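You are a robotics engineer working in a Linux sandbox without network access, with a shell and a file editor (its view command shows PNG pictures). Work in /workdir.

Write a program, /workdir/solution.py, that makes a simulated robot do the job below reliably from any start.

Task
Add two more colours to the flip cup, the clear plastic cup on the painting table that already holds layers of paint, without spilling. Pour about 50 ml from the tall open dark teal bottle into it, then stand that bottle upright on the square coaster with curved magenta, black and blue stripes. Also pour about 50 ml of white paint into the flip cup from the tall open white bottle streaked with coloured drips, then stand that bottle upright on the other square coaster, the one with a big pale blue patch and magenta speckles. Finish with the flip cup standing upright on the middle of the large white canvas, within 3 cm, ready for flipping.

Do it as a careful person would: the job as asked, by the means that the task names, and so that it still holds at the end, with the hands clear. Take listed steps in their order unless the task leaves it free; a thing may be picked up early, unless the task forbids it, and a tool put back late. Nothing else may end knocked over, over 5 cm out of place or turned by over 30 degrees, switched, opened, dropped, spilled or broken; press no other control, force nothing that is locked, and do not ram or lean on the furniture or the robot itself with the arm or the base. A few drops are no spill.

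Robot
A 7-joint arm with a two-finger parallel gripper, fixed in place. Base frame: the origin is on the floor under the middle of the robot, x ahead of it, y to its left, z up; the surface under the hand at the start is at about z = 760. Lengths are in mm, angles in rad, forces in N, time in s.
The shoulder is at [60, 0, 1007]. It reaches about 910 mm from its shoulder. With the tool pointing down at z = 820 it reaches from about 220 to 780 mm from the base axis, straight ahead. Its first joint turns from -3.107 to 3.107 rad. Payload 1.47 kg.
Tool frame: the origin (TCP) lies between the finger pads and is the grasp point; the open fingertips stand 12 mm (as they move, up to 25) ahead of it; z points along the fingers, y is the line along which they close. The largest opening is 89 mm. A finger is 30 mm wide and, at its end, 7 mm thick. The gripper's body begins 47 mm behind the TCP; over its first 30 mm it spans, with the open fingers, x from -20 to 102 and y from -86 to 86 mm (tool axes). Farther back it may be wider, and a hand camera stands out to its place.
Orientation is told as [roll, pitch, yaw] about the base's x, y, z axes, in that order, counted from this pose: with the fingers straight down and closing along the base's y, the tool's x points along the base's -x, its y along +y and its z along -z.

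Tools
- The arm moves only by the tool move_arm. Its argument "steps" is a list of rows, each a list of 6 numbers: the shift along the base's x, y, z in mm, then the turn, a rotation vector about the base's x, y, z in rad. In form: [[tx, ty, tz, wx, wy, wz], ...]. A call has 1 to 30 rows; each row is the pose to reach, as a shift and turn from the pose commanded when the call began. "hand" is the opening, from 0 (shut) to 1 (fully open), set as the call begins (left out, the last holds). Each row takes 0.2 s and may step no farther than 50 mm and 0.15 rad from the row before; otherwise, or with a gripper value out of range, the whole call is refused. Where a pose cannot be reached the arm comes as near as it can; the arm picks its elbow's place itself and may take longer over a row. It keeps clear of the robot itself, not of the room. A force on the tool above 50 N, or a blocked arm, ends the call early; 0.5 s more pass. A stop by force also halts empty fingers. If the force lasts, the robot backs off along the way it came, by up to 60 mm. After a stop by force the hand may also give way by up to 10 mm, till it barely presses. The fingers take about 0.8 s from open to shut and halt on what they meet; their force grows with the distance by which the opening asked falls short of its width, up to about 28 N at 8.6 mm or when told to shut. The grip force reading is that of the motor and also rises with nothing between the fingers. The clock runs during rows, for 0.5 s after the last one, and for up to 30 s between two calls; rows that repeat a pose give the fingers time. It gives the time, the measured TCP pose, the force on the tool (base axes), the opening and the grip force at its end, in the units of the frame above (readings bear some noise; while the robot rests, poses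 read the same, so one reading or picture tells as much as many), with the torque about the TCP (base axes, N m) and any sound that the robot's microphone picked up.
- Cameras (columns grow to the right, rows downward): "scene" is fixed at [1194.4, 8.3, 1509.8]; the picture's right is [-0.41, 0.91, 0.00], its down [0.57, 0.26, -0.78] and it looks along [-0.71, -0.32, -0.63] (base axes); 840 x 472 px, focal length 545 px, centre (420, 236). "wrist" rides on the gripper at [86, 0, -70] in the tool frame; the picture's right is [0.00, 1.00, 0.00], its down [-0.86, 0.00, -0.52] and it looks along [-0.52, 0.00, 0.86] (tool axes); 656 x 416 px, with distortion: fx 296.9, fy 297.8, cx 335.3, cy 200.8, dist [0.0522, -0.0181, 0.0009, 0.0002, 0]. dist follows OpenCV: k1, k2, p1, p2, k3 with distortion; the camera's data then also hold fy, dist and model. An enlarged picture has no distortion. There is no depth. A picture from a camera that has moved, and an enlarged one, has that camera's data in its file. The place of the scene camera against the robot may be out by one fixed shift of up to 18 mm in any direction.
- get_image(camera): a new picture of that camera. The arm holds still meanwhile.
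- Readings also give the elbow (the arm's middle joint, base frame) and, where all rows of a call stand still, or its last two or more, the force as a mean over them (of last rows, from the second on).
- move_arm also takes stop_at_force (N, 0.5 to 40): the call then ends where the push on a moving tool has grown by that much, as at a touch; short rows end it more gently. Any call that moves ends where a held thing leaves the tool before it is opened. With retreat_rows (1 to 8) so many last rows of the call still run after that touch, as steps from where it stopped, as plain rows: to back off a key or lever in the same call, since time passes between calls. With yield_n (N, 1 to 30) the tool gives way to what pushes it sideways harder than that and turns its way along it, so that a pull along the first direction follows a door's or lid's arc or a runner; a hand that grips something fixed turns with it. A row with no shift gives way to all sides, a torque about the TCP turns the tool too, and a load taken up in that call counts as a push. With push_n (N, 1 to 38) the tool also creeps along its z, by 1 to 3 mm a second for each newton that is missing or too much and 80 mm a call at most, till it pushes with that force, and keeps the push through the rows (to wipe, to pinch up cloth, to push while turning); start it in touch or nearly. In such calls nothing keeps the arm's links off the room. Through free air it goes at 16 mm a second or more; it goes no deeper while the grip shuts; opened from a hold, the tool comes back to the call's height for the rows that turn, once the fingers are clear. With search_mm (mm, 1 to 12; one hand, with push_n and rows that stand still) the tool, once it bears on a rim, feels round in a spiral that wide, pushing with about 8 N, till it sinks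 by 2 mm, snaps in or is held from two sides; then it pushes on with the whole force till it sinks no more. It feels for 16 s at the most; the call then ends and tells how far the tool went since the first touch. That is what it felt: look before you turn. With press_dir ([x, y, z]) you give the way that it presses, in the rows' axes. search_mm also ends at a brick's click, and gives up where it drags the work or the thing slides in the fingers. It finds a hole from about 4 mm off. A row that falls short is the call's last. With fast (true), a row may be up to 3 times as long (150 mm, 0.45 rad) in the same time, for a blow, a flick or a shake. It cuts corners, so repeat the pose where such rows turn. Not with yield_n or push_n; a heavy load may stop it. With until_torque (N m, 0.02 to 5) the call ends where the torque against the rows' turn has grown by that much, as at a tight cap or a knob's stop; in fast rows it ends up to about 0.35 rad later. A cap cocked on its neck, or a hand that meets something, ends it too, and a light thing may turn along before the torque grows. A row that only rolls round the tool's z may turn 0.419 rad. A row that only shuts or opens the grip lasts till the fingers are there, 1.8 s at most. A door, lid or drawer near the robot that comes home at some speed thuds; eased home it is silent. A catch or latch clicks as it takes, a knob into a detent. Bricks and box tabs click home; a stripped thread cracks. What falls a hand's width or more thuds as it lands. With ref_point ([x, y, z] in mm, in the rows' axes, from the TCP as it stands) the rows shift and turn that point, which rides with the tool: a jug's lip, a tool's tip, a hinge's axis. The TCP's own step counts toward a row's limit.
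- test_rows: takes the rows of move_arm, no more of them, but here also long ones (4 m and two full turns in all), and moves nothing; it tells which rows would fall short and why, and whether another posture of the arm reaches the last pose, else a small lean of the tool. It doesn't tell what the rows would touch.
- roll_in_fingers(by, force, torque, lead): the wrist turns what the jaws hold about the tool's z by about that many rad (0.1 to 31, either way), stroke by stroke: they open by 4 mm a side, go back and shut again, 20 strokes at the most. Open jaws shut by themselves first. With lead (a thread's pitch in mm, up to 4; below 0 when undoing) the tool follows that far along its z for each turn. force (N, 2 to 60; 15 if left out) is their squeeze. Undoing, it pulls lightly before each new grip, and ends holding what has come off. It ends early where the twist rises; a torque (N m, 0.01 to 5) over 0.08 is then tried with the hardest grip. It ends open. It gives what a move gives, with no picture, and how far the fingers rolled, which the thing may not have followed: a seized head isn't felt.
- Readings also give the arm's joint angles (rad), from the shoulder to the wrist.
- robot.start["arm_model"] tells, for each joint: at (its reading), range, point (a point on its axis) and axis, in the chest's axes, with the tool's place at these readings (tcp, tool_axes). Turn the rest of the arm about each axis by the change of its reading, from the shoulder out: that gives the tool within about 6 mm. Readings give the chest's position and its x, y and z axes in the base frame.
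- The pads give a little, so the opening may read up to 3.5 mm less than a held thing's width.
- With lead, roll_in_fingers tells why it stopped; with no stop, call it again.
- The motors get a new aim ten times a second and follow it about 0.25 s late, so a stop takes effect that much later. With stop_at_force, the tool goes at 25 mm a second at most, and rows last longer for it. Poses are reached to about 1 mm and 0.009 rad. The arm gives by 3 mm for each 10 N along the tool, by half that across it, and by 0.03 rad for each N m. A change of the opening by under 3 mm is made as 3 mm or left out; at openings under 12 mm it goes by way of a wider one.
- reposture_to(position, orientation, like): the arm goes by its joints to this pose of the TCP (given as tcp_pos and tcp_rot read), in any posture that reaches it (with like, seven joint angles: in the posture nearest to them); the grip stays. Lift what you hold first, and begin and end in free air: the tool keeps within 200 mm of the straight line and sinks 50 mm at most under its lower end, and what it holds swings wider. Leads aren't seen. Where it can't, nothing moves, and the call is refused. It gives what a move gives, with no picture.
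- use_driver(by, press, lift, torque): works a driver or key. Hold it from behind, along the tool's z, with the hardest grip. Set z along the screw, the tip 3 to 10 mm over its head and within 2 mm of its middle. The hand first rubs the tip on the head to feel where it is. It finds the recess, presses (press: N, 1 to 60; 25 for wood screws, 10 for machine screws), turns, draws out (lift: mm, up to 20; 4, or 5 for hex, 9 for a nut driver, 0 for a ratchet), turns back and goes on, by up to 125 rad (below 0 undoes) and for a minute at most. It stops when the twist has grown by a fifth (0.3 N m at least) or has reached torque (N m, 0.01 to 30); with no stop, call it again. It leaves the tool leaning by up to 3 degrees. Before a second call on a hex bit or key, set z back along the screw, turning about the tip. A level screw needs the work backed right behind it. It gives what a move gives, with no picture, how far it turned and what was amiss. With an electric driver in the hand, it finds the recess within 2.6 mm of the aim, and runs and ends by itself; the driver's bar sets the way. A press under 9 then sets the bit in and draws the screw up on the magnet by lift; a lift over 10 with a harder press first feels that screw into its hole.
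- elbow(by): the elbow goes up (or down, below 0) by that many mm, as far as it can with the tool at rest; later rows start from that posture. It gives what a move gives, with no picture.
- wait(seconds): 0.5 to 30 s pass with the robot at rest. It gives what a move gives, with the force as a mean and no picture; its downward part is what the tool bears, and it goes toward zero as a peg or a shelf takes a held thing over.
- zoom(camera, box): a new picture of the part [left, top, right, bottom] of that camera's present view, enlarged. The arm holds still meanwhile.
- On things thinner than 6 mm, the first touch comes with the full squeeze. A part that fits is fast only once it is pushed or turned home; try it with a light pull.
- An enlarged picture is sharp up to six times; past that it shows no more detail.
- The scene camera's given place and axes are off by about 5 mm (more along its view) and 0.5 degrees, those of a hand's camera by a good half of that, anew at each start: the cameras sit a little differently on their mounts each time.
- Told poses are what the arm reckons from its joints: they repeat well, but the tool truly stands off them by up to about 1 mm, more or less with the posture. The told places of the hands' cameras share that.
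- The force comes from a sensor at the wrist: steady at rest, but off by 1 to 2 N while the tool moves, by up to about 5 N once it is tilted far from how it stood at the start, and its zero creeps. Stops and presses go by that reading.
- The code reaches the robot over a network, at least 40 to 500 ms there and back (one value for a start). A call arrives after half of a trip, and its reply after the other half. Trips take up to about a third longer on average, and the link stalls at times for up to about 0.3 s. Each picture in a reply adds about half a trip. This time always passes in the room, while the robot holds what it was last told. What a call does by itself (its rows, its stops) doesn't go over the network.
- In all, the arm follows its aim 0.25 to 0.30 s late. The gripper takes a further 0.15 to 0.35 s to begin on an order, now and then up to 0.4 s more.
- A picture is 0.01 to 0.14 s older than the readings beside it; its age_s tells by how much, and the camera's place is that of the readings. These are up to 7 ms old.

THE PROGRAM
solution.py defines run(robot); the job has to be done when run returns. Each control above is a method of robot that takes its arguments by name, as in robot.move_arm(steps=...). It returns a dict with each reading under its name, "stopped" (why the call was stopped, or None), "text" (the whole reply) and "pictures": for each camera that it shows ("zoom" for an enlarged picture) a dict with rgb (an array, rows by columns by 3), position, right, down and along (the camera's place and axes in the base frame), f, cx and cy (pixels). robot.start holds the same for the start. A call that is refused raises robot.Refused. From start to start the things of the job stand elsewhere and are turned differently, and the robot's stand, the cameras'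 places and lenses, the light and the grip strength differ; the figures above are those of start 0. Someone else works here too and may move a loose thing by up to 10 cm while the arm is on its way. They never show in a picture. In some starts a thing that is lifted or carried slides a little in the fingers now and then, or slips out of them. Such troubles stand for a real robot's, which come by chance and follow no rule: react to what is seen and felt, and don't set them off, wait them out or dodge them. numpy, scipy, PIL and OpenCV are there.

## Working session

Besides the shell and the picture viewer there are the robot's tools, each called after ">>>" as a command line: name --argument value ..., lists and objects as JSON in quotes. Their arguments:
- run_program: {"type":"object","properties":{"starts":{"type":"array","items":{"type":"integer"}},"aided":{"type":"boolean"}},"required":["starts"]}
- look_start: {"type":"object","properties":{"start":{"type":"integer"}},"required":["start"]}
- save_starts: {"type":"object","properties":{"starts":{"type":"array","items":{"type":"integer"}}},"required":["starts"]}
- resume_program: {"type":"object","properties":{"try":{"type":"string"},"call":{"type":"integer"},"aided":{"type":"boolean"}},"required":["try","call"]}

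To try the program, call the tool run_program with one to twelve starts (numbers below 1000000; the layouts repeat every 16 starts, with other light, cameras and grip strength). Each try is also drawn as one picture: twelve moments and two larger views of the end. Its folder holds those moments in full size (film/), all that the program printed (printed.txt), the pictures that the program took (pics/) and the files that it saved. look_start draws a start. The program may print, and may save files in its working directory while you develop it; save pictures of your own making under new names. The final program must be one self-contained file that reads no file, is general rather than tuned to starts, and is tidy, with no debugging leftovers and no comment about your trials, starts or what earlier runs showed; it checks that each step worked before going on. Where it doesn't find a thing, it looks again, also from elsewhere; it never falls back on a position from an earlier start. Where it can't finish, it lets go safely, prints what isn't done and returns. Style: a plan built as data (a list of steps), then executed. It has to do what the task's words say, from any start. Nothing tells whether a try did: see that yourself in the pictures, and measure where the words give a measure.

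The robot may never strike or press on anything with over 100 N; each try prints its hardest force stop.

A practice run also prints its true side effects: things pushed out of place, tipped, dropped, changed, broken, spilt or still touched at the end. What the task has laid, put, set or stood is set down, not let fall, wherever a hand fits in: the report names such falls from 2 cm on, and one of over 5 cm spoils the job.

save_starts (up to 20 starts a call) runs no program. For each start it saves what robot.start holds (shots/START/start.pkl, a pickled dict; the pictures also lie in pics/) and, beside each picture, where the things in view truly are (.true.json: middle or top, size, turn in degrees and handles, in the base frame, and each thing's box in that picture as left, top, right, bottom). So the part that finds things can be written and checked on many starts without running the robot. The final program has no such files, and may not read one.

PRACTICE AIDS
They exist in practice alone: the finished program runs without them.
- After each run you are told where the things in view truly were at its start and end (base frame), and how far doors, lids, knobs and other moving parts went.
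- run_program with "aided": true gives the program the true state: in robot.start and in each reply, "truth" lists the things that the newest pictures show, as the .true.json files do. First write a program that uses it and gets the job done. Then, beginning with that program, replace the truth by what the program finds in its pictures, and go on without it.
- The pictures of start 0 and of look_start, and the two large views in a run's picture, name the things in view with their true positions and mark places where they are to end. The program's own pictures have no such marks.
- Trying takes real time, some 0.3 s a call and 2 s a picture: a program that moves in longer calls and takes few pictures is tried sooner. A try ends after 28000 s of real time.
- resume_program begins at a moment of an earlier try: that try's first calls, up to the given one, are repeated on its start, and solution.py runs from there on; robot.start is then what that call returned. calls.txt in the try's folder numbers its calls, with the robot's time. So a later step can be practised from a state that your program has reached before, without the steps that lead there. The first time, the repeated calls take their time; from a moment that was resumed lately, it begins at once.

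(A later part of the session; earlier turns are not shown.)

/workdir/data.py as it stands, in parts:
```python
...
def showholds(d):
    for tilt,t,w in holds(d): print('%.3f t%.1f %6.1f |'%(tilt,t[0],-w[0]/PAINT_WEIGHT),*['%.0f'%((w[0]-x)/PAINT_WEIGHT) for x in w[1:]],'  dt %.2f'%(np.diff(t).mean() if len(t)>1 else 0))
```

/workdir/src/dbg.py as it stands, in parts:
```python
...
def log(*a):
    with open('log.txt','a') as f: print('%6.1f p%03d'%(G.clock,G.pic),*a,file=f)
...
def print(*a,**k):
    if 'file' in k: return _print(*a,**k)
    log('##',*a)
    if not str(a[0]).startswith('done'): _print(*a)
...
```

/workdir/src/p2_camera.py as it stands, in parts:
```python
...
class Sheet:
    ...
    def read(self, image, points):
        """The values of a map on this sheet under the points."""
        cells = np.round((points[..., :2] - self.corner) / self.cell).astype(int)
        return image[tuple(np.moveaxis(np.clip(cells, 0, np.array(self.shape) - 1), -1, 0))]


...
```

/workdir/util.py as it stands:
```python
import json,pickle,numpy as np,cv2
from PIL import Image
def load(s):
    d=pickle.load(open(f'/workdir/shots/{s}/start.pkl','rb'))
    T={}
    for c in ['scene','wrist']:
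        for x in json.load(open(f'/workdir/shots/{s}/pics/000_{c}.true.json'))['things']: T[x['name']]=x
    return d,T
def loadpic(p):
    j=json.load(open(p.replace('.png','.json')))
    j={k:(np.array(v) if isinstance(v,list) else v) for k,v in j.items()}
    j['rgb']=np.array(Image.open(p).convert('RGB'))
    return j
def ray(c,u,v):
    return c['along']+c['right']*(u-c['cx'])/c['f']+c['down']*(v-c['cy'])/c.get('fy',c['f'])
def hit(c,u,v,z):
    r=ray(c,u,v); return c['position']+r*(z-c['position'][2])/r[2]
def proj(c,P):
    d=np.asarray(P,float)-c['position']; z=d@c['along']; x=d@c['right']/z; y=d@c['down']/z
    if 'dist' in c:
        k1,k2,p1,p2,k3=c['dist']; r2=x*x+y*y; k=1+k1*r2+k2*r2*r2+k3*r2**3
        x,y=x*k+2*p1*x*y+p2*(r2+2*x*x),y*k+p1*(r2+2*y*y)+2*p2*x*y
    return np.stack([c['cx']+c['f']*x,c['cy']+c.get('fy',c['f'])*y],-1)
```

```bash
cd /workdir && cat src/p1_motion.py; cat data.py; cat ed.py
```

```text
# ---------------------------------------------------------------- geometry

def turn(vector):
    return Rotation.from_rotvec(vector).as_matrix()


def turn_vector(matrix):
    return Rotation.from_matrix(matrix).as_rotvec()


def heading(angle):
    return np.stack([np.cos(angle), np.sin(angle), np.zeros_like(angle)], -1)


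def bearing(vector):
    return np.arctan2(vector[..., 1], vector[..., 0])


def apart_by(a, b):
    """The level distance between points."""
    return np.hypot(a[..., 0] - b[..., 0], a[..., 1] - b[..., 1])


def pitched(pitch):
    """Tool axes with the fingers along +x, lowered by the pitch, and the camera on top."""
    s, c = np.sin(pitch), np.cos(pitch)
    return np.array([[s, 0, c], [0, -1, 0], [c, 0, -s]])


def pose_axes(pose):
    """A pose is (x, y, z of a vessel's foot, bearing of the fingers, tilt about and across that bearing)."""
    flat = pose.reshape(-1, 6)
    axes = turn(flat[:, 3:4] * UP) @ turn(np.column_stack([flat[:, 4:], np.zeros(len(flat))]))
    return axes.reshape(pose.shape[:-1] + (3, 3))


def upright(foot, facing):
    """Poses of a vessel that stands on a point, one for each bearing of the fingers."""
    pose = np.zeros(np.shape(facing) + (6,))
    pose[..., :3], pose[..., 3] = foot, facing
    return pose


def raised(pose, by):
    return pose + np.multiply.outer(by, (0, 0, 1, 0, 0, 0))


def place_points(origin, axes, points):
    return origin[..., None, :] + points @ np.swapaxes(axes, -1, -2)


def legs(waypoints, counts):
    """Evenly spaced poses along the legs between waypoints, without the first waypoint."""
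    parts = [a[..., None, :] + (b - a)[..., None, :] * (np.arange(1, n + 1) / n)[:, None]
             for a, b, n in zip(waypoints, waypoints[1:], counts)]
    return np.concatenate(parts, -2)


@dataclass
class Grip:
    """The tool's place and axes in the frame of a vessel."""
    name: str
    offset: np.ndarray
    axes: np.ndarray

    @classmethod
    def usual(cls, name):
        vessel = VESSELS[name]
        return cls(name, np.array([-vessel.grip_short, 0.0, vessel.grip_height]), pitched(0.47))

    def tool(self, pose):
        axes = pose_axes(pose)
        return pose[..., :3] + axes @ self.offset, axes @ self.axes

    def pose(self, position, axes):
        """The pose of a nearly upright vessel for a pose of the tool."""
        frame = axes @ self.axes.T
        facing = bearing(frame[:, 0])
        return np.array([*(position - frame @ self.offset), facing, *turn_vector(turn(-facing * UP) @ frame)[:2]])

    def backed_off(self, pose, distance=80.0):
        """The pose moved backwards along the fingers."""
        out = np.array(pose, float)
        out[..., :3] -= distance * self.tool(pose)[1][..., 2]
        return out


class Arm:
    """Kinematics and body of the arm, for many postures at once."""

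    HAND = np.array([(0, y * s, z, r) for s in (-1, 1) for y, z, r in
                     ((44, 2, 11), (46, -20, 12), (58, -42, 12), (72, -64, 14), (20, -70, 30), (14, -110, 37))]
                    + [(x, 44 * s, 6, 9) for s in (-1, 1) for x in (-10, 10)]
                    + [(92, 0, -76, 21), (60, 0, -100, 14), (-42, 0, -96, 25), (0, 0, -150, 48)], float)

    def __init__(self, start):
        model, chest = start["arm_model"], np.array(start["chest position"])
        self.zero, self.limits = np.array(model["at"]), np.array(model["range"])
        self.points, self.tcp = np.array(model["point"]) + chest, np.array(model["tcp"]) + chest
        self.axes = np.array([np.array(a) / np.linalg.norm(a) for a in model["axis"]])
        self.tool_axes = Rotation.from_matrix(np.array(model["tool_axes"]).T).as_matrix()
        self.cross = np.array([np.cross(np.eye(3), a) for a in self.axes])
        self.shoulder = self.points[0]
        self.post = chest[:2] + (-90.0, 175.0)

    def forward(self, q):
        axes, shift = np.tile(np.eye(3), (len(q), 1, 1)), np.zeros((len(q), 3))
        points, lines = [], []
        for i, (point, k) in enumerate(zip(self.points, self.cross)):
            points.append(axes @ point + shift)
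            lines.append(axes @ self.axes[i])
            angle = (q[:, i] - self.zero[i])[:, None, None]
            axes = axes @ (np.eye(3) + np.sin(angle) * k + (1 - np.cos(angle)) * (k @ k))
            shift = points[-1] - axes @ point
        return axes @ self.tcp + shift, axes @ self.tool_axes, np.stack(points, 1), np.stack(lines, 1)

    def follow(self, q, position, axes, rounds=3):
        """The least change of the joints that reaches the tool poses, as the arm itself finds it."""
        for _ in range(rounds):
            tcp, now, points, lines = self.forward(q)
            error = np.concatenate([(position - tcp) / 1000, turn_vector(axes @ np.swapaxes(now, 1, 2))], 1)
            jacobian = np.concatenate([np.cross(lines, (tcp[:, None] - points) / 1000), lines], 2)
            step = (jacobian @ np.linalg.solve(np.swapaxes(jacobian, 1, 2) @ jacobian + 2e-5 * np.eye(6),
                                               error[..., None]))[..., 0]
            step /= np.maximum(1, np.abs(step).max(1, keepdims=True) / 0.5)
            q = np.clip(q + step, *self.limits.T)
        return q, np.abs(error).max(1) < 3e-3

    def links(self, q):
        """Balls that cover the upper arm, the forearm and the wrist: their centres and radii."""
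        _, axes, p, a = self.forward(q)
        upper, fore = p[:, 2] - p[:, 1], a[:, 4]
        balls = [(p[:, 1] + 0.3 * upper + 60 * a[:, 1], 55), (p[:, 1] + 0.55 * upper + 15 * a[:, 1], 55),
                 (p[:, 1] + 0.8 * upper, 55), (p[:, 2], 55), (p[:, 3], 55), (p[:, 3] - 80 * a[:, 3], 52),
                 (p[:, 4] - 280 * fore - 40 * a[:, 3], 55), (p[:, 4] - 225 * fore, 50), (p[:, 4] - 165 * fore, 48),
                 (p[:, 4] - 110 * fore - 35 * a[:, 5], 42), (p[:, 4] - 55 * fore - 60 * a[:, 5], 40),
                 (p[:, 4] - 60 * a[:, 5], 45), (p[:, 4] + 15 * a[:, 5], 48),
                 (p[:, 6] - 85 * axes[..., 2], 46), (p[:, 6] - 42 * axes[..., 2], 46)]
        return np.stack([b[0] for b in balls], 1), np.array([b[1] for b in balls], float)

    def stand_gap(self, points):
        """Distance from the robot's own column and post."""
        column = np.linalg.norm(points - self.shoulder, axis=-1) - 135
        below = np.linalg.norm(points[..., :2] - self.shoulder[:2], axis=-1) - 70
        column = np.where(points[..., 2] < self.shoulder[2], np.minimum(column, below), column)
        return np.minimum(column, self.post_gap(points))

    def post_gap(self, points):
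        """Distance from the post and from a wall behind it, which keeps the arm from winding round it."""
        return np.hypot(np.maximum(0, points[..., 0] - self.post[0]), points[..., 1] - self.post[1]) - 35


# ---------------------------------------------------------------- what is in the way

class Clutter:
    """Distances from everything that stands on the table, given as a map of heights."""

    CELL, LAYERS = 10.0, 42

    def __init__(self, corner, heights):
        self.corner, self.heights = np.append(corner, TABLE), heights
        levels = np.arange(self.LAYERS) * self.CELL
        taken = (heights[..., None] > 12) & (levels <= heights[..., None])
        self.distance = ndimage.distance_transform_edt(~taken, sampling=self.CELL).astype(np.float32)

    def gap(self, points):
        cells = (points.reshape(-1, 3) - self.corner) / self.CELL
        return ndimage.map_coordinates(self.distance, cells.T, order=1, mode="nearest").reshape(points.shape[:-1])


@dataclass
class Layout:
    """Where the things of the job are: a vessel's foot, or the middle of a stand's top."""
    clutter: Clutter
    places: dict = field(default_factory=dict)

    def moved(self, name, place):
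        return replace(self, places={**self.places, name: np.array(place[:3])})

    def gap(self, points, without=None):
        gap = self.clutter.gap(points)
        for name, vessel in VESSELS.items():
            if name != without:
                offset = points - self.places[name]
                out = np.hypot(offset[..., 0], offset[..., 1]) - vessel.radius(offset[..., 2])
                above = offset[..., 2] - vessel.height
                gap = np.minimum(gap, np.where(above > 0, np.hypot(np.maximum(out, 0), above), out))
        return gap


@dataclass
class Anywhere:
    """Stands in for the layout where tall things may be anywhere but right beside the shoulder."""
    shoulder: np.ndarray

    def gap(self, points, without=None):
        return np.maximum(points[..., 2] - (SAFE_HEIGHT - 40), 230 - apart_by(points, self.shoulder))


def vessel_balls(vessel):
    heights = np.arange(35, vessel.height - 10, 32)
    angles = np.arange(6) * np.pi / 3
    body = [(0, 0, h, vessel.radius(h) + 2) for h in heights]
    edges = [((r - 7) * np.cos(a), (r - 7) * np.sin(a), h, 9)
             for h, r in ((9, vessel.radius(0)), (vessel.height - 9, vessel.mouth)) for a in angles]
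    return np.array(body + edges)


# ---------------------------------------------------------------- planning

@dataclass
class Options:
    """Candidate motions: the posture at their end, their cost and what was chosen on the way."""
    q: np.ndarray
    pose: np.ndarray
    cost: np.ndarray
    chosen: dict = field(default_factory=dict)

    def __len__(self):
        return len(self.cost)

    def __getitem__(self, index):
        return Options(self.q[index], self.pose[index], self.cost[index], {k: v[index] for k, v in self.chosen.items()})

    def best(self, count):
        """The cheapest ones, with few from each bearing of the hand so that they stay varied."""
        order = np.argsort(self.cost)
        order = order[np.isfinite(self.cost[order])]
        seen, keep = {}, []
        for i in order:
            key = (round(self.pose[i, 3] / 0.2), round(self.q[i, 6] / 1.0))
            seen[key] = seen.get(key, 0) + 1
            if seen[key] <= 4:
                keep.append(i)
        if not keep:
            raise Trouble("no clear way was found")
        return self[np.array(keep[:count])]

    def choice(self):
        best = self.best(1)
        return {"cost": best.cost[0], **{key: values[0] for key, values in best.chosen.items()}}


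def crowding(gap, wanted, least):
    return np.where(gap < least, np.inf, np.maximum(0, 1 - gap / wanted) ** 2)


class Planner:
    """Tries many random motions against the arm's model and the layout, and keeps the roomiest."""

    def __init__(self, arm):
        self.arm, self.anywhere = arm, Anywhere(arm.shoulder)
        self.rng, self.effort = np.random.default_rng(0), 0

    def hand_room(self, position, axes, layout, without=None):
        hand = place_points(position, axes, Arm.HAND[:, :3])
        room = np.minimum(layout.gap(hand, without), hand[..., 2] - TABLE)
        return (np.minimum(room, self.arm.stand_gap(hand) - 15) - Arm.HAND[:, 3]).min(-1)

    def hand_cost(self, poses, grip, layout, loaded):
        room = self.hand_room(*grip.tool(poses), layout, grip.name)
        if loaded:
            balls = vessel_balls(VESSELS[grip.name])
            body = place_points(poses[..., :3], pose_axes(poses), balls[:, :3])
            gap = np.minimum(layout.gap(body, grip.name), self.arm.stand_gap(body) - 15) - balls[:, 3]
            room = np.minimum(room, gap.min(-1))
        return crowding(room, 45, -2)

    def arm_cost(self, q, layout):
        centres, radii = self.arm.links(q)
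        room = np.minimum(layout.gap(centres), centres[..., 2] - TABLE)
        room = np.minimum(room, self.arm.post_gap(centres))
        room[:, 8:] = np.minimum(room[:, 8:], self.arm.stand_gap(centres[:, 8:]))
        travel = np.minimum(q - self.arm.limits[:, 0], self.arm.limits[:, 1] - q).min(1)
        folded = np.minimum(2.75 - q[:, 3], 2.95 - q[:, 5])
        return (2 * crowding((room - radii).min(1), 70, 6) + crowding(travel, 0.5, 0.12)
                + crowding(folded, 0.35, 0) + crowding(q[:, 3], 0.9, 0.55))

    def track(self, options, poses, grip, layout, loaded):
        """The options carried on through their rows of poses."""
        q, cost = options.q.copy(), options.cost.copy()
        for k in range(poses.shape[1]):
            live = np.flatnonzero(np.isfinite(cost))
            cost[live] += self.hand_cost(poses[live, k], grip, layout, loaded)
        for k in range(poses.shape[1]):
            live = np.flatnonzero(np.isfinite(cost))
            if not len(live):
                break
            new, reached = self.arm.follow(q[live], *grip.tool(poses[live, k]))
            jump = np.abs(new - q[live]).max(1)
            cost[live] += np.where(reached & (jump < 0.45), 4 * jump ** 2 + self.arm_cost(new, layout), np.inf)
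            q[live] = new
        return Options(q, poses[:, -1], cost, dict(options.chosen))

    def aloft_cost(self, q):
        """The cost of postures with the empty hand high over the table."""
        room = self.hand_room(*self.arm.forward(q)[:2], self.anywhere)
        return self.arm_cost(q, self.anywhere) + 2 * crowding(room, 80, 5)

    def postures(self, position, axes):
        """A random posture for each tool pose, and whether it is a sound one."""
        low, high = (-0.6, -0.3, -0.8, 0.9, -1.6, 0.0, -2.6), (0.6, 0.8, 0.8, 2.0, 1.6, 2.4, 2.6)
        q = self.rng.uniform(low, high, (len(position), 7))
        q[:, 0] += bearing(position - self.arm.shoulder)
        q, reached = self.arm.follow(q, position, axes, 25)
        return q, reached & (np.abs(q[:, 2]) < 1.3) & (np.abs(q[:, 4]) < 2.2) & (q[:, 1] > -0.9)

    def lookout(self, now, place, facing, pitch):
        """A roomy posture that has the hand's camera about at a place and facing about one way."""
        strays = self.rng.normal(0, 1, (500, 3)) * self.rng.uniform(0, 1, (500, 1))
        axes = turn((facing + 0.6 * strays[:, 2:]) * UP) @ pitched(pitch)
        q, sound = self.postures(place + strays * (70, 70, 0) - axes @ CAMERA_ON_TOOL, axes)
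        cost = 3 * self.aloft_cost(q) + (strays ** 2).sum(1) + 0.3 * np.linalg.norm(q - now, axis=1)
        return Options(q, upright(place, np.zeros(len(q))), np.where(sound, cost, np.inf), {"q": q}).choice()["q"]

    def transit(self, start, end):
        """Postures on a roomy way by the joints from one posture high over the table to another."""
        fewest = int(np.abs(end - start).max() / 1.2) + 1
        for pieces, worst in ((fewest, 4.0), (fewest + 1, 8.0), (fewest + 2, np.inf)):
            parts = np.linspace(0, 1, pieces + 1)[:, None, None]
            bends = self.rng.normal(0, 1, (300, 7)) * self.rng.uniform(0, 0.5, (300, 1))
            ways = start + parts * (end - start) + np.sin(np.pi * parts) * bends
            cost = self.aloft_cost(legs(ways, (6,) * pieces).reshape(-1, 7)).reshape(300, -1)
            cost = cost.mean(1) + cost.max(1) + np.linalg.norm(bends, axis=1)
            if cost.min() < worst:
                return ways[1:, cost.argmin()]
        raise Trouble("no clear way was found over the table")

    def hubs(self, poses, grip):
        """The poses raised till the tool is high over the table, and shifted at random toward or from the robot."""
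        position = grip.tool(poses)[0]
        hubs = raised(poses, HUB_HEIGHT - position[:, 2])
        hubs[:, :3] += heading(bearing(position - self.arm.shoulder)) * self.rng.uniform(-170, 90, (len(poses), 1))
        return hubs

    def rise(self, q, position, axes):
        """A place high over the table to which the empty hand can be taken as it is turned."""
        grip, poses = Grip("", np.zeros(3), axes), upright(position, np.zeros(100))
        hubs = self.hubs(poses, grip)
        options = Options(np.tile(q, (100, 1)), poses, apart_by(hubs, poses) / 100, {"hub": hubs[:, :3]})
        return self.track(options, legs([poses, hubs], (4,)), grip, self.anywhere, False).choice()["hub"]

    def spread(self, options):
        options = options.best(40)
        return options[self.rng.integers(len(options), size=self.effort)]

    def pick(self, grip, layout):
        """Postures over a vessel from which the open hand can be brought down and slid around it."""
        pose = upright(layout.places[grip.name], self.rng.uniform(-np.pi, np.pi, self.effort))
        before = grip.backed_off(pose)
        above = raised(before, SAFE_HEIGHT - grip.tool(before)[0][:, 2])
        route = [self.hubs(above, grip), above, before, pose]
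        q, sound = self.postures(*grip.tool(route[0]))
        options = Options(q, route[0], np.where(sound, self.aloft_cost(q), np.inf), {"q": q, "pick": np.stack(route, 1)})
        return self.track(options, legs(route, (4, 5, 4)), grip, layout, False)

    def confirms(self, q, route, grip, layout):
        """Whether the empty hand can take a route from the posture that the arm really has."""
        options = Options(q[None], route[:1], np.zeros(1))
        return np.isfinite(self.track(options, legs(route, (4, 5, 4))[None], grip, layout, False).cost[0])

    def carry(self, options, key, goal, grip, layout):
        """Routes up to a random height, by a random point between, and down to the goal."""
        count, start = len(options), options.pose
        lift = TABLE + self.rng.choice((45.0, 150.0, 275.0), count, p=(0.4, 0.35, 0.25))
        top, over = (raised(pose, np.maximum(0, lift - pose[:, 2])) for pose in (start, goal))
        via = top + (over - top) * self.rng.uniform(0.25, 0.75, (count, 1))
        via[:, :2] += self.rng.normal(0, 1, (count, 2)) * self.rng.choice((10, 50, 110), (count, 1))
        via[:, 2] = np.maximum(top[:, 2], over[:, 2])
        via[:, 3] = top[:, 3] + (over[:, 3] - top[:, 3]) * self.rng.uniform(0.1, 0.9, count)
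        route = [start, top, via, over, goal]
        options = self.track(options, legs(route, (4, 13, 13, 4)), grip, layout, True)
        options.cost += np.linalg.norm(np.diff(np.stack(route)[..., :3], axis=0), axis=2).sum(0) / 250
        options.chosen[key] = np.stack(route, 1)
        return options

    @staticmethod
    def style_cost(style):
        """A bottle is best tipped low, and across the fingers, where its weight cannot swing it in them."""
        return (style[:, 3] - 45) / 65 + 30 * np.cos(style[:, 1]) ** 2

    def pour_styles(self, cup, grip, layout, count):
        """Random styles of pouring into a cup, each tried from a usual posture."""
        outward = bearing(cup - self.arm.shoulder)
        style = np.column_stack([outward + self.rng.uniform(-2.2, 2.2, count),
                                 self.rng.choice((-1, 1), count) * self.rng.uniform(1.25, 1.75, count),
                                 self.rng.choice((LOOK_LIFT, 275.0), count), self.rng.choice((45.0, 110.0), count)])
        poses = pouring_poses(VESSELS[grip.name], cup, style[:, None], np.linspace(0, LAST_TILT, 13))
        q = (outward, 0.3, 0, 1.4, 0, 0.6, 0) + (style[:, :1] - outward) * (0, 0, 0, 0, -0.3, 0, 0.8)
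        q, reached = self.arm.follow(q, *grip.tool(poses[:, 0]), 15)
        options = Options(q, poses[:, 0], np.where(reached, self.style_cost(style), np.inf), {"pour": style})
        return self.track(options, poses, grip, layout, True)

    def cramping(self, cup, bottles, layout):
        """How cramped it is at worst to pour into a cup there from bottles that are then put in given places."""
        layout, worst = layout.moved(CUP, cup), 0.0
        for name, place in bottles.items():
            worst = max(worst, np.sort(self.pour_styles(cup, Grip.usual(name), layout, 700).cost)[4])
            layout = layout.moved(name, place)
        return worst

    def pour(self, options, cup, grip, layout):
        """Ways to bring the held bottle over the cup and tip it all the way."""
        options, count = self.spread(options), self.effort
        style = self.rng.choice(self.pour_styles(cup, grip, layout, count).best(150).chosen["pour"], count)
        laps = (options.pose[:, 3] - bearing(cup - self.arm.shoulder)) / (2 * np.pi) + self.rng.normal(0, 0.1, count)
        style[:, 0] += 2 * np.pi * np.round(laps)
        poses = pouring_poses(VESSELS[grip.name], cup, style[:, None], np.linspace(0, LAST_TILT, 13))
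        options.chosen["pour"] = style
        options = self.carry(options, "to cup", poses[:, 0], grip, layout)
        options.cost = self.track(options, poses[:, 1:], grip, layout, True).cost + self.style_cost(style)
        return options

    def stand(self, options, spot, grip, layout):
        """Ways to carry the held vessel to a spot, set it down and draw the hand back and up."""
        options, count = self.spread(options), self.effort
        facing = bearing(spot - self.arm.shoulder) + self.rng.normal(0, 1, count) * self.rng.choice((0.4, 1.5), count)
        facing = options.pose[:, 3] + (facing - options.pose[:, 3] + np.pi) % (2 * np.pi) - np.pi
        down = upright(spot, facing)
        goal = raised(down, 25)
        options = self.carry(options, "to stand", goal, grip, layout)
        after = grip.backed_off(down)
        above = raised(after, SAFE_HEIGHT - grip.tool(after)[0][:, 2])
        above[:, :3] -= 30 * heading(facing)
        options.chosen["leave"] = np.stack([down, after, above], 1)
        return self.track(options, legs([goal, down, after, above], (1, 3, 5)), grip, layout.moved(grip.name, spot), False)

    def plan(self, actions, q, pose, grip, layout):
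        """The best way through a chain of actions on one vessel, each given with the place that it leads to."""
        ways = []
        for self.effort, good_enough in ((1500, 11), (4000, 20), (10000, np.inf)):
            with contextlib.suppress(Trouble):
                options = Options(q[None], pose[None], np.zeros(1))
                for action, place in actions:
                    options = self.pick(grip, layout) if action == "pick" else getattr(self, action)(options, place, grip, layout)
                ways = sorted(ways + [options.choice()], key=lambda way: way["cost"])
            if ways and ways[0]["cost"] < good_enough:
                return ways[0]
        raise Trouble(f"no clear way was found for the {grip.name}")


def pouring_poses(vessel, cup, style, tilt):
    """The bottle's pose at a tilt: its lip over the cup, its body clear of the rim and the table.

    The style is the bearing of the fingers, the way of the pour from that bearing,
    and how high the bottle's foot is kept at first and at last.
    """
    facing, way, first, last, tilt = np.broadcast_arrays(*np.moveaxis(style, -1, 0), tilt)
    short, clearance = 14.0, 18.0
    heights = np.linspace(vessel.height - 110, vessel.height, 23)
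    radii = vessel.radius(heights) + 12 * (np.abs(heights - vessel.grip_height) < 25)
    s, c = np.sin(tilt)[..., None], np.cos(tilt)[..., None]
    ahead = (heights - vessel.height) * s + (radii - vessel.mouth) * c - short
    rise = (heights - vessel.height) * c - (radii - vessel.mouth) * s
    outside = np.maximum(0, -ahead - VESSELS[CUP].mouth)
    over_rim = np.sqrt(np.maximum(0, clearance ** 2 - outside ** 2)) - 3 * np.maximum(0, outside - clearance) - rise
    stage = np.clip(tilt / LOOK_TILT - 1, -1, 1)
    lift = LOOK_LIFT + np.abs(stage) * (np.where(stage < 0, first, last) - LOOK_LIFT)
    over_table = lift + vessel.height * np.cos(tilt) + (vessel.radius(0) - vessel.mouth) * np.sin(tilt)
    pose = upright(cup - short * heading(facing + way), facing)
    pose[..., 2] = np.maximum(cup[2] + VESSELS[CUP].height + over_rim.max(-1), TABLE + over_table)
    pose[..., 4], pose[..., 5] = -tilt * np.sin(way), tilt * np.cos(way)
    lip = vessel.mouth * heading(way) + vessel.height * UP
    pose[..., :3] -= (pose_axes(pose) @ lip[..., None])[..., 0]
    return pose
import json,glob,time,pickle,os
from util import loadpic
from PIL import Image
for f in ['p0_head','p1_motion','p2_camera','p2_relief','p2_vision']:
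    if os.path.exists(f'/workdir/src/{f}.py'): exec(compile(open(f'/workdir/src/{f}.py').read(),f,'exec'))
np.set_printoptions(precision=2,suppress=True,linewidth=200)
def loadrun(d):
    L=json.load(open(f'{d}/log.json')); fs=sorted(glob.glob(f'{d}/pics/*.png'))[2:]
    for l,f in zip(L,fs): l['file']=f
    return L
def V(l): return View.of(loadpic(l['file'] if isinstance(l,dict) else l))
def save(im,f='pics/a.png'): Image.fromarray(np.clip(im,0,255).astype(np.uint8)).save(f)
def grid(ims,cols):
    ims=list(ims); ims+=[ims[0]*0]*(-len(ims)%cols); return np.vstack([np.hstack(ims[i:i+cols]) for i in range(0,len(ims),cols)])
RUNS=[f'runs/010_start{s}' for s in (0,2,3,4,5,6,7,8,9,10,12,13)]+['runs/009_start1']
def survey(d):
    L=loadrun(d); e,s,op=pickle.load(open(f'{d}/cal.pkl','rb')); vs=[V(l).corrected(e) for l in L if l['tag']=='survey']; sc=V(f'{d}/pics/000_scene.png').corrected(s)
    T={}
    for l in L:
        if l['tag']=='survey':
            for k,t in l['truth'].items(): T.setdefault(k,np.array(t.get('centre',t.get('top')),float))
    return vs+[sc],[op]*len(vs)+[np.ones(sc.rgb.shape[:2],np.float32)],T,L
NAMES={TEAL:'teal paint bottle',WHITE:'white paint bottle',CUP:'flip cup',STRIPED:'magenta and black coaster',SPECKLED:'pale blue and magenta coaster',CANVAS:'large canvas face'}
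RUNS2=sorted(glob.glob('runs/011_*'))
def survey2(d):
    L=loadrun(d); e,s,op=pickle.load(open(f'{d}/cal.pkl','rb')); vs=[V(l).corrected(e) for l in L if l['tag']=='survey']; sc=V(f'{d}/pics/000_scene.png').corrected(s)
    T=json.load(open(f'{d}/truth.json')); return vs,op,sc,T
def P(T,n): t=T[NAMES.get(n,n)]; return np.array(t.get('centre',t.get('top')),float)
def rel(d):
    cl,corner,lo,hi=pickle.load(open(f'{d}/rel.pkl','rb')); return [View(np.dstack([c[0].astype(np.float32)]*3),*c[1:],np.zeros(5)) for c in cl],Sheet(corner,lo.shape,10.),lo,hi
def plot(series,xr,yr,size=(600,300)):
    im=np.full((size[1],size[0],3),255,np.uint8); cols=[(200,0,0),(0,140,0),(0,0,220),(200,120,0),(140,0,140),(0,140,140)]
    for x in np.linspace(*xr,6): u=int((x-xr[0])/(xr[1]-xr[0])*(size[0]-1)); cv2.line(im,(u,0),(u,size[1]),(220,220,220)); cv2.putText(im,'%g'%x,(u+2,size[1]-4),0,.4,(0,0,0))
    for y in np.linspace(*yr,5): u=int((1-(y-yr[0])/(yr[1]-yr[0]))*(size[1]-1)); cv2.line(im,(0,u),(size[0],u),(220,220,220)); cv2.putText(im,'%.2g'%y,(2,u+12),0,.4,(0,0,0))
    for k,(x,y) in enumerate(series):
        p=np.column_stack([(np.array(x)-xr[0])/(xr[1]-xr[0])*size[0],(1-(np.array(y)-yr[0])/(yr[1]-yr[0]))*size[1]]); cv2.polylines(im,[np.round(np.nan_to_num(p)).astype(np.int32)],False,cols[k%6],1,cv2.LINE_AA)
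    return im
def pic(d,n):
    return sorted(glob.glob(f'{d}/pics/*.png'))[n+1]
def state(d): return pickle.load(open(f'{d}/state.pkl','rb'))
def holds(d):
    W=json.load(open(f'{d}/weights.json')); out=[]
    for t,s,w,tilt in W:
        if tilt>1:
            if not out or abs(out[-1][0]-tilt)>1e-3: out.append([tilt,[],[]])
            out[-1][1].append(t); out[-1][2].append(w)
    return out
def showholds(d):
    for tilt,t,w in holds(d): print('%.3f t%.1f %6.1f |'%(tilt,t[0],-w[0]/PAINT_WEIGHT),*['%.0f'%((w[0]-x)/PAINT_WEIGHT) for x in w[1:]],'  dt %.2f'%(np.diff(t).mean() if len(t)>1 else 0))
def edit(p):
    global s,path
    path='/workdir/src/'+p+'.py'; s=open(path).read()
def sub(a,b,cnt=1):
    global s
    assert s.count(a)>=1,a
    s=s.replace(a,b,cnt); open(path,'w').write(s)
def between(a,b): i=s.index(a); return s[i:s.index(b,i)]
```

```bash
cd /workdir && ls runs | tail -30 && python - <<'E'
exec(open('data.py').read())
for d in sorted(glob.glob('runs/012_*')):
    print(d); showholds(d)
    print(open(d+'/log.txt').read()[-3500:])
E
```

```text
004_start13
005_start6
006_start0
007_start0
008_start0
008_start1
008_start3
009_start1
010_start0
010_start10
010_start12
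010_start13
010_start2
010_start3
010_start4
010_start5
010_start6
010_start7
010_start8
010_start9
011_start16
011_start17
011_start18
011_start19
011_start20
011_start23
011_start24
011_start27
012_start32
012_start35
runs/012_start32
1.431 t183.8 -426.1 | -2 -2   dt 1.25
1.441 t188.4 -412.6 | 1 0   dt 1.20
1.451 t193.0 -415.3 | -2 -3   dt 1.15
1.461 t197.4 -417.1 | 0 0   dt 1.20
1.471 t202.0 -443.2 | 0 1   dt 1.25
1.481 t206.6 -437.8 | -1 -2   dt 1.20
1.491 t211.3 -430.6 | 2 3   dt 1.15
1.501 t215.7 -428.8 | 0 0   dt 1.25
1.511 t220.3 -431.5 | 2 4   dt 1.20
1.521 t224.8 -420.7 | 1 3   dt 1.20
1.531 t229.3 -409.9 | 5 7 10 14 14 15   dt 1.20
1.541 t238.6 -409.0 | 3 6 7 9   dt 1.20
1.551 t245.5 -392.8 | 3 5   dt 1.15
1.561 t249.9 -358.6 | 4 8   dt 1.20
1.441 t256.5 -348.6 |   dt 0.00
0.5 -0.4]
  72.3 p027 plan ['pick', 'pour', 'stand'] teal  cost 9.3 e1500 7s [ -2.04   1.53 275.    45.  ]
 124.3 p028 find teal  wrist 0.72 shift [-1.   0.5] err [0.2 0. ]
 127.4 p029 find teal  wrist 0.70 shift [-1.8 -0.8] err [-1.5 -0.7]
 130.7 p030 find teal  wrist 0.64 shift [-0.2  0. ] err [-1.8 -0.7]
 133.2 p031 find teal  wrist 0.66 shift [1.  0.8] err [-0.8  0. ]
 140.8 p031 closed 79.2 27.7 [0.0, -0.2, 0.2]
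 144.8 p032 picked weight 5.10
 144.8 p032 ## done: pick teal bottle
 144.8 p033 hold [-0.  0.] w 79.2
 144.8 p034 find white scene 0.54 shift [-1.  -1.8] err [-0.7 -3. ]
 144.8 p035 find flip  scene 0.50 shift [ 0.  -0.8] err [ 0.5 -0.2]
 144.8 p035 plan ['pour', 'stand'] teal  cost 7.9 e1500 7s [ -2.13   1.53 275.    45.  ]
 168.1 p036 hold [-0.  0.] w 79.2
 168.1 p036 find flip  wrist 0.39 shift [-10.   -8.2] err [-9.5 -7.7]
 168.1 p037 LEVEL teal  414.7 score 0.22 cup [ 503.47 -286.68  760.  ]
 174.1 p039 hold [-0.  0.] w 79.2
 174.1 p040 find flip  scene 0.18 shift [0.8 0.2] err [-8.8 -7.4]
 256.5 p040 DOSE teal  wanted 48.0 felt 48.0 tilt 1.561 weight 5.10
 263.6 p041 hold [-0.  0.] w 79.2
 263.6 p041 find flip  wrist 0.31 shift [26.  -2.5] err [ 16.5 -10.2]
 263.6 p042 LEVEL teal  155.3 score 0.21 cup [ 529.47 -289.18  760.  ]
 269.4 p043 ## done: pour 50 ml from teal bottle -> flip cup
 269.4 p044 hold [-0.  0.] w 79.2
 269.4 p045 find white scene 0.43 shift [-1.  -1.8] err [-0.7 -3. ]
 269.4 p046 find flip  scene 0.34 shift [-95.5 -84.2] err [-79.  -94.4]
 269.4 p047 follow stripe [500. -84. 767.] err [-2.2 -0.7] 3s
 269.4 p047 plan ['stand'] teal  cost 2.0 e1500 1s 
 282.8 p048 hold [-0.   -0.01] w 79.2
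 282.8 p049 follow stripe [500. -84. 767.] err [-2.2 -0.7] 3s
 289.4 p050 hold [-0.   -0.01] w 79.2
 289.4 p051 follow stripe [500. -84. 767.] err [-2.2 -0.7] 3s
 299.6 p051 stopped stopped in row 13: the force on the tool changed by as much as was ask [504.1, -77.8, 927.0] [-0.2, 0.0, -2.8] 79.2
 301.9 p051 stopped stopped in row 2: the force on the tool changed by as much as was aske [504.0, -77.5, 927.0] [-0.2, -0.2, -3.4] 79.2
 304.3 p051 stopped stopped in row 2: the force on the tool changed by as much as was aske [504.0, -77.8, 927.0] [-0.1, 0.0, -3.2] 79.2
 306.7 p051 stopped stopped in row 3: the force on the tool changed by as much as was aske [503.9, -77.5, 927.0] [-0.2, -0.2, -3.5] 79.2
 307.9 p051 ## failed: stand teal bottle -> striped coaster: nothing was felt under the teal bottle
 307.9 p051 plan ['stand'] teal  cost 3.0 e1500 1s 
 318.6 p051 stopped stopped in row 12: the force on the tool changed by as much as was ask [271.1, -141.4, 920.2] [-0.2, 0.0, -3.8] 79.2
 321.1 p051 stopped stopped in row 3: the force on the tool changed by as much as was aske [270.9, -141.7, 920.2] [-0.1, 0.2, -3.8] 79.2
 323.5 p051 stopped stopped in row 2: the force on the tool changed by as much as was aske [270.8, -141.6, 920.4] [-0.4, -0.1, -3.9] 79.2
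 325.9 p051 stopped stopped in row 3: the force on the tool changed by as much as was aske [271.2, -141.6, 920.3] [-0.1, 0.2, -4.2] 79.2
 327.1 p051 ## could not let go and get clear: nothing was felt under the teal bottle
 327.1 p051 ## not done: survey; make room; pick teal bottle; stand teal bottle -> striped coaster; pick white bottle; pour 50 ml from white bottle -> flip cup; stand white bottle -> speckled coaster; pick flip cup; stand flip cup -> canvas; inspect teal bottle -> striped coaster; inspect white bottle -> speckled coaster; inspect flip cup -> canvas

runs/012_start35
1.448 t181.3   -5.4 | 0 0   dt 1.30
1.458 t186.2  -50.5 | -1 -2   dt 1.25
1.468 t191.0  -44.1 | 3 -1   dt 1.30
1.478 t195.9  -50.5 | 2 2   dt 1.25
1.488 t200.7  -64.0 | -1 -1   dt 1.30
1.498 t205.6  -57.7 | -2 1   dt 1.25
1.508 t210.4  -69.4 | 3 3   dt 1.30
1.518 t215.3  -61.3 | 1 2   dt 1.30
1.528 t220.2  -59.5 | 0 2   dt 1.25
1.538 t225.0  -60.4 | 0 3   dt 1.30
1.548 t229.9   -8.1 | 2 5 8 10 11   dt 1.28
1.558 t238.6    0.9 | 4 8 10 10   dt 1.30
1.568 t246.0   11.7 | 5 9 12 15 19   dt 1.28
1.448 t257.0   32.4 |   dt 0.00
ift [0.8 0.5] err [-0.8 -1.2]
  67.5 p027 plan ['pick', 'pour', 'stand'] teal  cost 9.5 e1500 8s [ -3.83  -1.52 275.   110.  ]
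 119.7 p028 find teal  wrist 0.76 shift [ 1.2 -0.5] err [ 0.4 -0.9]
 123.1 p029 find teal  wrist 0.75 shift [-0.8 -0.2] err [-0.3 -1.1]
 126.3 p030 find teal  wrist 0.62 shift [-0.8 -0.5] err [-1.1 -1.6]
 129.0 p031 find teal  wrist 0.65 shift [0.5 0.2] err [-0.6 -1.4]
 136.9 p031 closed 77.1 27.9 [1.3, 0.3, 3.6]
 141.2 p032 picked weight 4.68
 141.2 p032 ## done: pick teal bottle
 141.2 p033 hold [-0.  0.] w 77.1
 141.2 p034 find white scene 0.45 shift [ 0.2 -1. ] err [ 0.4 -1.4]
 141.2 p035 find flip  scene 0.71 shift [1.  0.5] err [-0.6 -1.2]
 141.2 p035 plan ['pour', 'stand'] teal  cost 8.7 e1500 8s [ -3.75  -1.53 275.   110.  ]
 166.3 p036 hold [-4.8   0.02] w 76.9
 166.3 p036 find flip  wrist 0.51 shift [0.  1.2] err [-1.6 -0.4]
 166.3 p037 LEVEL teal  208.9 score 0.75 cup [234.41 540.59 760.  ]
 173.5 p039 hold [-4.2   0.02] w 76.9
 173.5 p040 find flip  scene 0.52 shift [ 4.  -0.8] err [ 2.4 -1.2]
 257.0 p040 DOSE teal  wanted 48.0 felt 48.0 tilt 1.568 weight 4.68
 264.4 p041 hold [-4.2   0.02] w 76.9
 264.4 p041 find flip  wrist 0.54 shift [-0.2  0. ] err [-1.8 -0.4]
 264.4 p042 LEVEL teal  277.5 score 0.72 cup [234.16 540.59 760.  ]
 270.5 p043 ## done: pour 50 ml from teal bottle -> flip cup
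 270.5 p044 hold [-4.2   0.02] w 76.9
 270.5 p045 find white scene 0.45 shift [ 0.2 -1. ] err [ 0.4 -1.4]
 270.5 p046 find flip  scene 0.66 shift [ 1.5 -0.8] err [-0.3 -1.2]
 270.5 p047 follow stripe [ 38. 587. 767.] err [-1.4 -1.7] 2s
 270.5 p047 plan ['stand'] teal  cost 1.5 e1500 2s 
 283.1 p048 hold [-4.8   0.02] w 76.9
 283.1 p049 follow stripe [ 38. 587. 767.] err [-1.4 -1.7] 2s
 288.3 p050 hold [-4.8   0.02] w 76.9
 288.3 p051 follow stripe [ 38. 587. 767.] err [-1.4 -1.7] 2s
 297.8 p051 stopped stopped in row 13: the force on the tool changed by as much as was ask [45.4, 586.0, 931.6] [0.3, -0.7, 0.7] 76.9
 300.5 p051 stopped stopped in row 3: the force on the tool changed by as much as was aske [45.3, 586.2, 931.6] [0.5, -0.9, 0.5] 76.9
 303.1 p051 stopped stopped in row 3: the force on the tool changed by as much as was aske [45.1, 586.5, 931.6] [0.1, -0.8, 0.0] 76.9
 305.6 p051 stopped stopped in row 2: the force on the tool changed by as much as was aske [45.1, 586.7, 931.9] [0.3, -1.1, -0.4] 76.9
 306.9 p051 ## failed: stand teal bottle -> striped coaster: nothing was felt under the teal bottle
 306.9 p051 plan ['stand'] teal  cost 2.4 e1500 2s 
 317.4 p051 stopped stopped in row 11: the force on the tool changed by as much as was ask [10.6, 395.9, 928.9] [0.8, -0.7, -0.2] 76.9
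 319.8 p051 stopped stopped in row 2: the force on the tool changed by as much as was aske [10.5, 395.9, 928.9] [0.9, -0.4, -0.2] 76.9
 322.3 p051 stopped stopped in row 2: the force on the tool changed by as much as was aske [10.3, 395.9, 929.0] [0.9, -0.3, 0.0] 76.9
 324.9 p051 stopped stopped in row 3: the force on the tool changed by as much as was aske [10.1, 396.0, 928.9] [0.5, 0.0, 0.0] 76.9
 326.2 p051 ## could not let go and get clear: nothing was felt under the teal bottle
 326.2 p051 ## not done: survey; make room; pick teal bottle; stand teal bottle -> striped coaster; pick white bottle; pour 50 ml from white bottle -> flip cup; stand white bottle -> speckled coaster; pick flip cup; stand flip cup -> canvas; inspect teal bottle -> striped coaster; inspect white bottle -> speckled coaster; inspect flip cup -> canvas
```

```bash
cd /workdir && cat src/exp3.py | head -90; ls runs/009_start1 runs/008_start0 | head -40; for d in runs/009_start1 runs/008_start0 runs/008_start3; do echo == $d; cut -c1-150 $d/printed.txt | head -90; done
```

```text
import json
NAMES={TEAL:'teal paint bottle',WHITE:'white paint bottle',CUP:'flip cup',STRIPED:'magenta and black coaster',SPECKLED:'pale blue and magenta coaster',CANVAS:'large canvas face'}
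VIEWS=[(600,-50,0),(600,-25,0),(600,0,0),(600,25,0),(600,50,0),(400,65,0),(400,22,0),(400,-22,0),(400,-65,0),(200,-50,90),(200,0,90),(200,50,90)]
def run(robot):
    np.set_printoptions(precision=2,suppress=True,linewidth=200)
    T={t['name']:t for t in robot.start['truth']}; L=truth_layout(T); arm=Arm(robot.start); pl=Planner(arm); D=Driver(robot); log=[]; held=[None]
    def note(tag,r,**k):
        nonlocal L
        now={t['name']:t for t in r.get('truth',[])}
        for n,t in now.items():
            key='centre' if 'centre' in t else 'top'
            if n in T and n!=NAMES.get(held[0]) and np.linalg.norm(np.subtract(t[key],T[n][key]))>3:
                print('MOVED',tag,D.reading['clock'],n,T[n][key],t[key],t.get('tilt'),'tcp',D.reading['tcp_pos'])
                for a,b in NAMES.items():
                    if b==n: L=L.moved(a,[*t[key][:2],L.places[a][2]])
            T[n]=t
        log.append(dict(tag=tag,clock=D.reading['clock'],tcp=D.reading['tcp_pos'],rot=D.reading['tcp_rot'],w=D.width,truth={a:now[b] for a,b in NAMES.items() if b in now},**k)); json.dump(log,open('log.json','w'))
    def pic(tag,cam='wrist',**k): note(tag,robot.get_image(camera=cam),**k)
    def go(poses,g,**k):
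        s=D.glide(*g.tool(poses),**k)
        if s: print('STOP',D.reading['clock'],s[:150],D.reading['tcp_pos'],D.width)
        return s
    c=robot.start['pictures']['scene']; p=c['position']+c['along']*(TABLE-c['position'][2])/c['along'][2]; b0=bearing(p-arm.shoulder)
    pos,ax=D.tool(); D.glide(np.array([[*pos[:2],max(pos[2],1200)]]),ax[None])
    for r,b,y in VIEWS:
        b=b0+np.radians(b); ax=turn((b+np.radians(y))*UP)@pitched(1.03); pos=arm.shoulder*(1,1,0)+r*heading(b)+1300*UP-ax@(86,0,-70)
        q,ok=arm.follow(np.array([[b,-0.3,0,1.3,0,1.0,-np.radians(y)]]),pos[None],ax[None],30)
        try: D.reposture(pos,ax,q[0])
        except robot.Refused as e: print('refused',e); continue
        if np.abs(D.q-q[0]).max()>0.2 or D.reading['stopped']: print(r,b,q,ok,D.q,D.reading['stopped'])
        pic('survey')
    note('cupzoom',zoom_at(robot,L.places[CUP]+60*UP,70))
    def here(pose): return Options(D.q[None],pose[None],np.zeros(1))
    def first(o): o=o.best(1); return {k:v[0] for k,v in o.chosen.items()},o.cost
    for name,stand in [(TEAL,STRIPED),(WHITE,SPECKLED),(CUP,CANVAS)]:
        g=Grip.usual(name)
        for attempt in range(3):
            o=pl.pick(name,L).best(40)
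            if name!=CUP: o=pl.pour(o,g,L).best(40)
            c,cost=first(pl.stand(o,L.places[stand],g,L))
            D.reposture(*g.tool(c['pick'][0]),c['posture']); pic('above',name=name); pic('above','scene'); go(c['pick'][1:2],g); pic('before',name=name)
            if np.linalg.norm(L.places[name]-c['pick'][2,:3])<3:
                go(g.backed_off(c['pick'][2:3],50),g); pic('near',name=name)
                if np.linalg.norm(L.places[name]-c['pick'][2,:3])<3: break
            go(c['pick'][1:2],g); go(c['pick'][0:1],g)
        pose=c['pick'][2]; go(pose[None],g,step=8); w0=D.weigh(2); pic('around',name=name); held[0]=name
        if name==CUP:
            final=[73,70,67][int(T['large canvas face']['top'][0]+T['large canvas face']['top'][1])//10%3]
            for w in range(79,final-1,-3): D.hand(w/89,5); print('cup',w,D.width,D.reading['grasp_force'])
        else: D.hand(0)
        pic('gripped',name=name); pose=raised(pose,20); go(pose[None],g,step=8); weight=D.weigh(2)-w0; pic('lifted',name=name); print(name,'weight %.2f'%weight,D.width,cost)
        if name!=CUP:
            for attempt in range(3):
                c,cost=first(pl.stand(pl.pour(here(pose),g,L).best(40),L.places[stand],g,L)); cup=L.places[CUP]; style=c['pour']
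                P=lambda t: pouring_poses(VESSELS[name],cup,style,np.atleast_1d(t))
                if go(legs(list(c['to cup']),(2,10,10,2)),g): pic('stop','scene'); return
                pic('atcup','scene'); go(P(np.linspace(0,.6,12)),g); pic('look',name=name,style=list(style)); 
                if np.linalg.norm(cup-L.places[CUP])<3: break
                go(P(np.linspace(.6,0,12)),g); pose=P(0)[0]
            def cupzoom(tag):
                pos,ax=D.tool(); d=(cup+85*UP-pos-ax@(86,0,-70))@ax@np.array([[0,1,0],[-0.857,0,-0.515],[-0.515,0,0.857]]).T
                u,v=np.clip(335+297*d[0]/d[2],130,526),np.clip(200+297*d[1]/d[2],100,316); note(tag,robot.zoom(camera='wrist',box=[u-130,v-100,u+130,v+100]))
            cupzoom('lookzoom'); t=1.40
            if go(P(np.linspace(.6,t,20)),g): pic('stop','scene'); return
            ws=[D.weigh(1)]; total=0; out=''
            while t<1.8:
                t+=0.02 if t<1.49 else 0.01; D.send(*g.tool(P(t))); a=D.weigh(.5); pic('tilt',t=t,name=name); b=D.weigh(1); ws.append((a+b)/2); out+=f' {t:.2f}:{ws[0]-a:.2f},{ws[0]-b:.2f}'
                ref=np.median(ws[-9:-3]) if len(ws)>5 else np.median(ws)
                if len(ws)>3 and ref-ws[-1]>0.2 and ref-ws[-2]>0.08: break
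            for i in range(25):
                w=D.weigh(1); out+=f' {ref-w:.2f}'
                if ref-w>0.55: break
            pic('end',name=name); t-=0.12; D.send(*g.tool(P(t))); out+=f' back {ref-D.weigh(2):.2f}'; print(style,out)
            go(P(np.linspace(t,.6,20)),g); pic('look',name=name); cupzoom('lookzoom'); go(P(np.linspace(.6,0,12)),g); pose=P(0)[0]
        for attempt in range(3):
            spot=L.places[stand]; c,cost=first(pl.stand(here(pose),spot,g,L)); path=legs(list(c['to stand']),(2,10,10,2))
            if go(path[:17],g): pic('stop','scene'); return
            pic('way',name=name)
            if go(path[17:],g): pic('stop','scene'); return
            pic('over',name=name); pic('over','scene'); pose=path[-1]
            if np.linalg.norm(spot-L.places[stand])<3: break
        D.glide(*g.tool(raised(c['leave'][:1],-10)),step=3,stop_at_force=2); print('down',D.tool()[0][2]-g.tool(c['leave'][0])[0][2],'lifts',c['to stand'][:,2]-760); D.hand(1)
        go(c['leave'][1:2],g); pic('after',name=name); go(c['leave'][2:],g); pic('left',name=name); L=L.moved(name,L.places[stand]); note('cupzoom',zoom_at(robot,L.places[CUP]+60*UP,70)); held[0]=None
runs/008_start0:
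calls.txt
film
film.png
pics
printed.txt
solution.py

runs/009_start1:
cal.pkl
calls.txt
film
film.png
log.json
pics
printed.txt
solution.py
== runs/009_start1
refused it found no way there; nothing moved
teal bottle weight 4.75 77.6 [15.93]
MOVED atcup 70.3 plastic riser [418.0, 342.0, 791.0] [444.0, 661.0, 791.0] 0 tcp [270.1, 591.1, 1195.5]
MOVED look 73.7 plastic riser [444.0, 661.0, 791.0] [418.0, 342.0, 791.0] 0 tcp [248.4, 551.8, 1065.5]
[ -3.65  -1.57 275.   110.  ]  1.42:-0.13,-0.13 1.44:-0.13,-0.10 1.46:-0.09,-0.09 1.48:-0.18,-0.17 1.50:-0.16,-0.17 1.51:-0.09,-0.07 1.52:-0.16,-0.17 
MOVED way 147.8 clean stir stick [20.0, 704.0, 761.0] [-10.0, 708.0, 761.0] 0 tcp [173.3, 569.8, 1132.5]
MOVED over 151.0 plastic riser [418.0, 342.0, 791.0] [444.0, 661.0, 791.0] 0 tcp [146.8, 576.3, 951.2]
down 15.600000000000023 lifts [275. 275. 275. 150.  32.]
MOVED left 161.4 plastic riser [444.0, 661.0, 791.0] [418.0, 342.0, 791.0] 0 tcp [246.9, 567.9, 1070.1]
MOVED left 161.4 clean stir stick [-10.0, 708.0, 761.0] [20.0, 704.0, 761.0] 0 tcp [246.9, 567.9, 1070.1]
MOVED before 173.0 plastic riser [418.0, 342.0, 791.0] [444.0, 661.0, 791.0] 0 tcp [397.7, 285.4, 956.0]
white bottle weight 3.93 79.2 [12.82]
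MOVED look 202.6 plastic riser [444.0, 661.0, 791.0] [418.0, 342.0, 791.0] 0 tcp [246.8, 557.5, 1066.3]
[  2.41  -1.4  275.   110.  ]  1.42:-0.02,-0.02 1.44:-0.10,-0.09 1.46:0.02,0.00 1.48:-0.01,-0.02 1.50:0.02,0.01 1.51:0.01,0.01 1.52:-0.16,-0.15 1.53:0
MOVED way 335.1 clean stir stick [20.0, 704.0, 761.0] [-10.0, 708.0, 761.0] 0 tcp [205.5, 752.1, 1079.9]
MOVED way 335.1 plastic riser [418.0, 342.0, 791.0] [444.0, 661.0, 791.0] 0 tcp [205.5, 752.1, 1079.9]
down 0.39999999999997726 lifts [275. 275. 275.  45.  32.]
MOVED above 356.0 plastic riser [444.0, 661.0, 791.0] [418.0, 342.0, 791.0] 0 tcp [310.4, 547.4, 1069.9]
MOVED before 360.7 clean stir stick [-10.0, 708.0, 761.0] [20.0, 704.0, 761.0] 0 tcp [310.9, 546.2, 864.1]
MOVED near 362.9 clean stir stick [20.0, 704.0, 761.0] [-10.0, 708.0, 761.0] 0 tcp [300.7, 571.6, 851.2]
cup 79 78.4 0.0
cup 76 76.5 3.3
cup 73 74.9 8.6
cup 70 73.3 12.9
flip cup weight 4.54 72.8 [3.24]
MOVED way 391.3 plastic riser [418.0, 342.0, 791.0] [876.0, 682.0, 791.0] 0 tcp [590.5, 508.8, 977.6]
down 0.8999999999999773 lifts [ 20. 150. 150. 150. 104.]
MOVED left 405.6 plastic riser [876.0, 682.0, 791.0] [444.0, 661.0, 791.0] 0 tcp [652.0, 384.4, 1069.5]
== runs/008_start0
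Traceback (most recent call last):
  File "solution.py", line 537, in run
    pic('survey')
    ~~~^^^^^^^^^^
  File "solution.py", line 524, in pic
    def pic(tag,cam='wrist',**k): note(tag,robot.get_image(camera=cam),**k)
                                  ~~~~^^^^^^^^^^^^^^^^^^^^^^^^^^^^^^^^^^^^^
  File "solution.py", line 523, in note
    log.append(dict(tag=tag,clock=r['clock'],tcp=r['tcp_pos'],rot=r['tcp_rot'],w=r['gripper_width'],truth={a:now[b] for a,b in NAMES.items() if b in n
                                  ~^^^^^^^^^
KeyError: 'clock'
== runs/008_start3
Traceback (most recent call last):
  File "solution.py", line 537, in run
    pic('survey')
    ~~~^^^^^^^^^^
  File "solution.py", line 524, in pic
    def pic(tag,cam='wrist',**k): note(tag,robot.get_image(camera=cam),**k)
                                  ~~~~^^^^^^^^^^^^^^^^^^^^^^^^^^^^^^^^^^^^^
  File "solution.py", line 523, in note
    log.append(dict(tag=tag,clock=r['clock'],tcp=r['tcp_pos'],rot=r['tcp_rot'],w=r['gripper_width'],truth={a:now[b] for a,b in NAMES.items() if b in n
                                  ~^^^^^^^^^
KeyError: 'clock'
```

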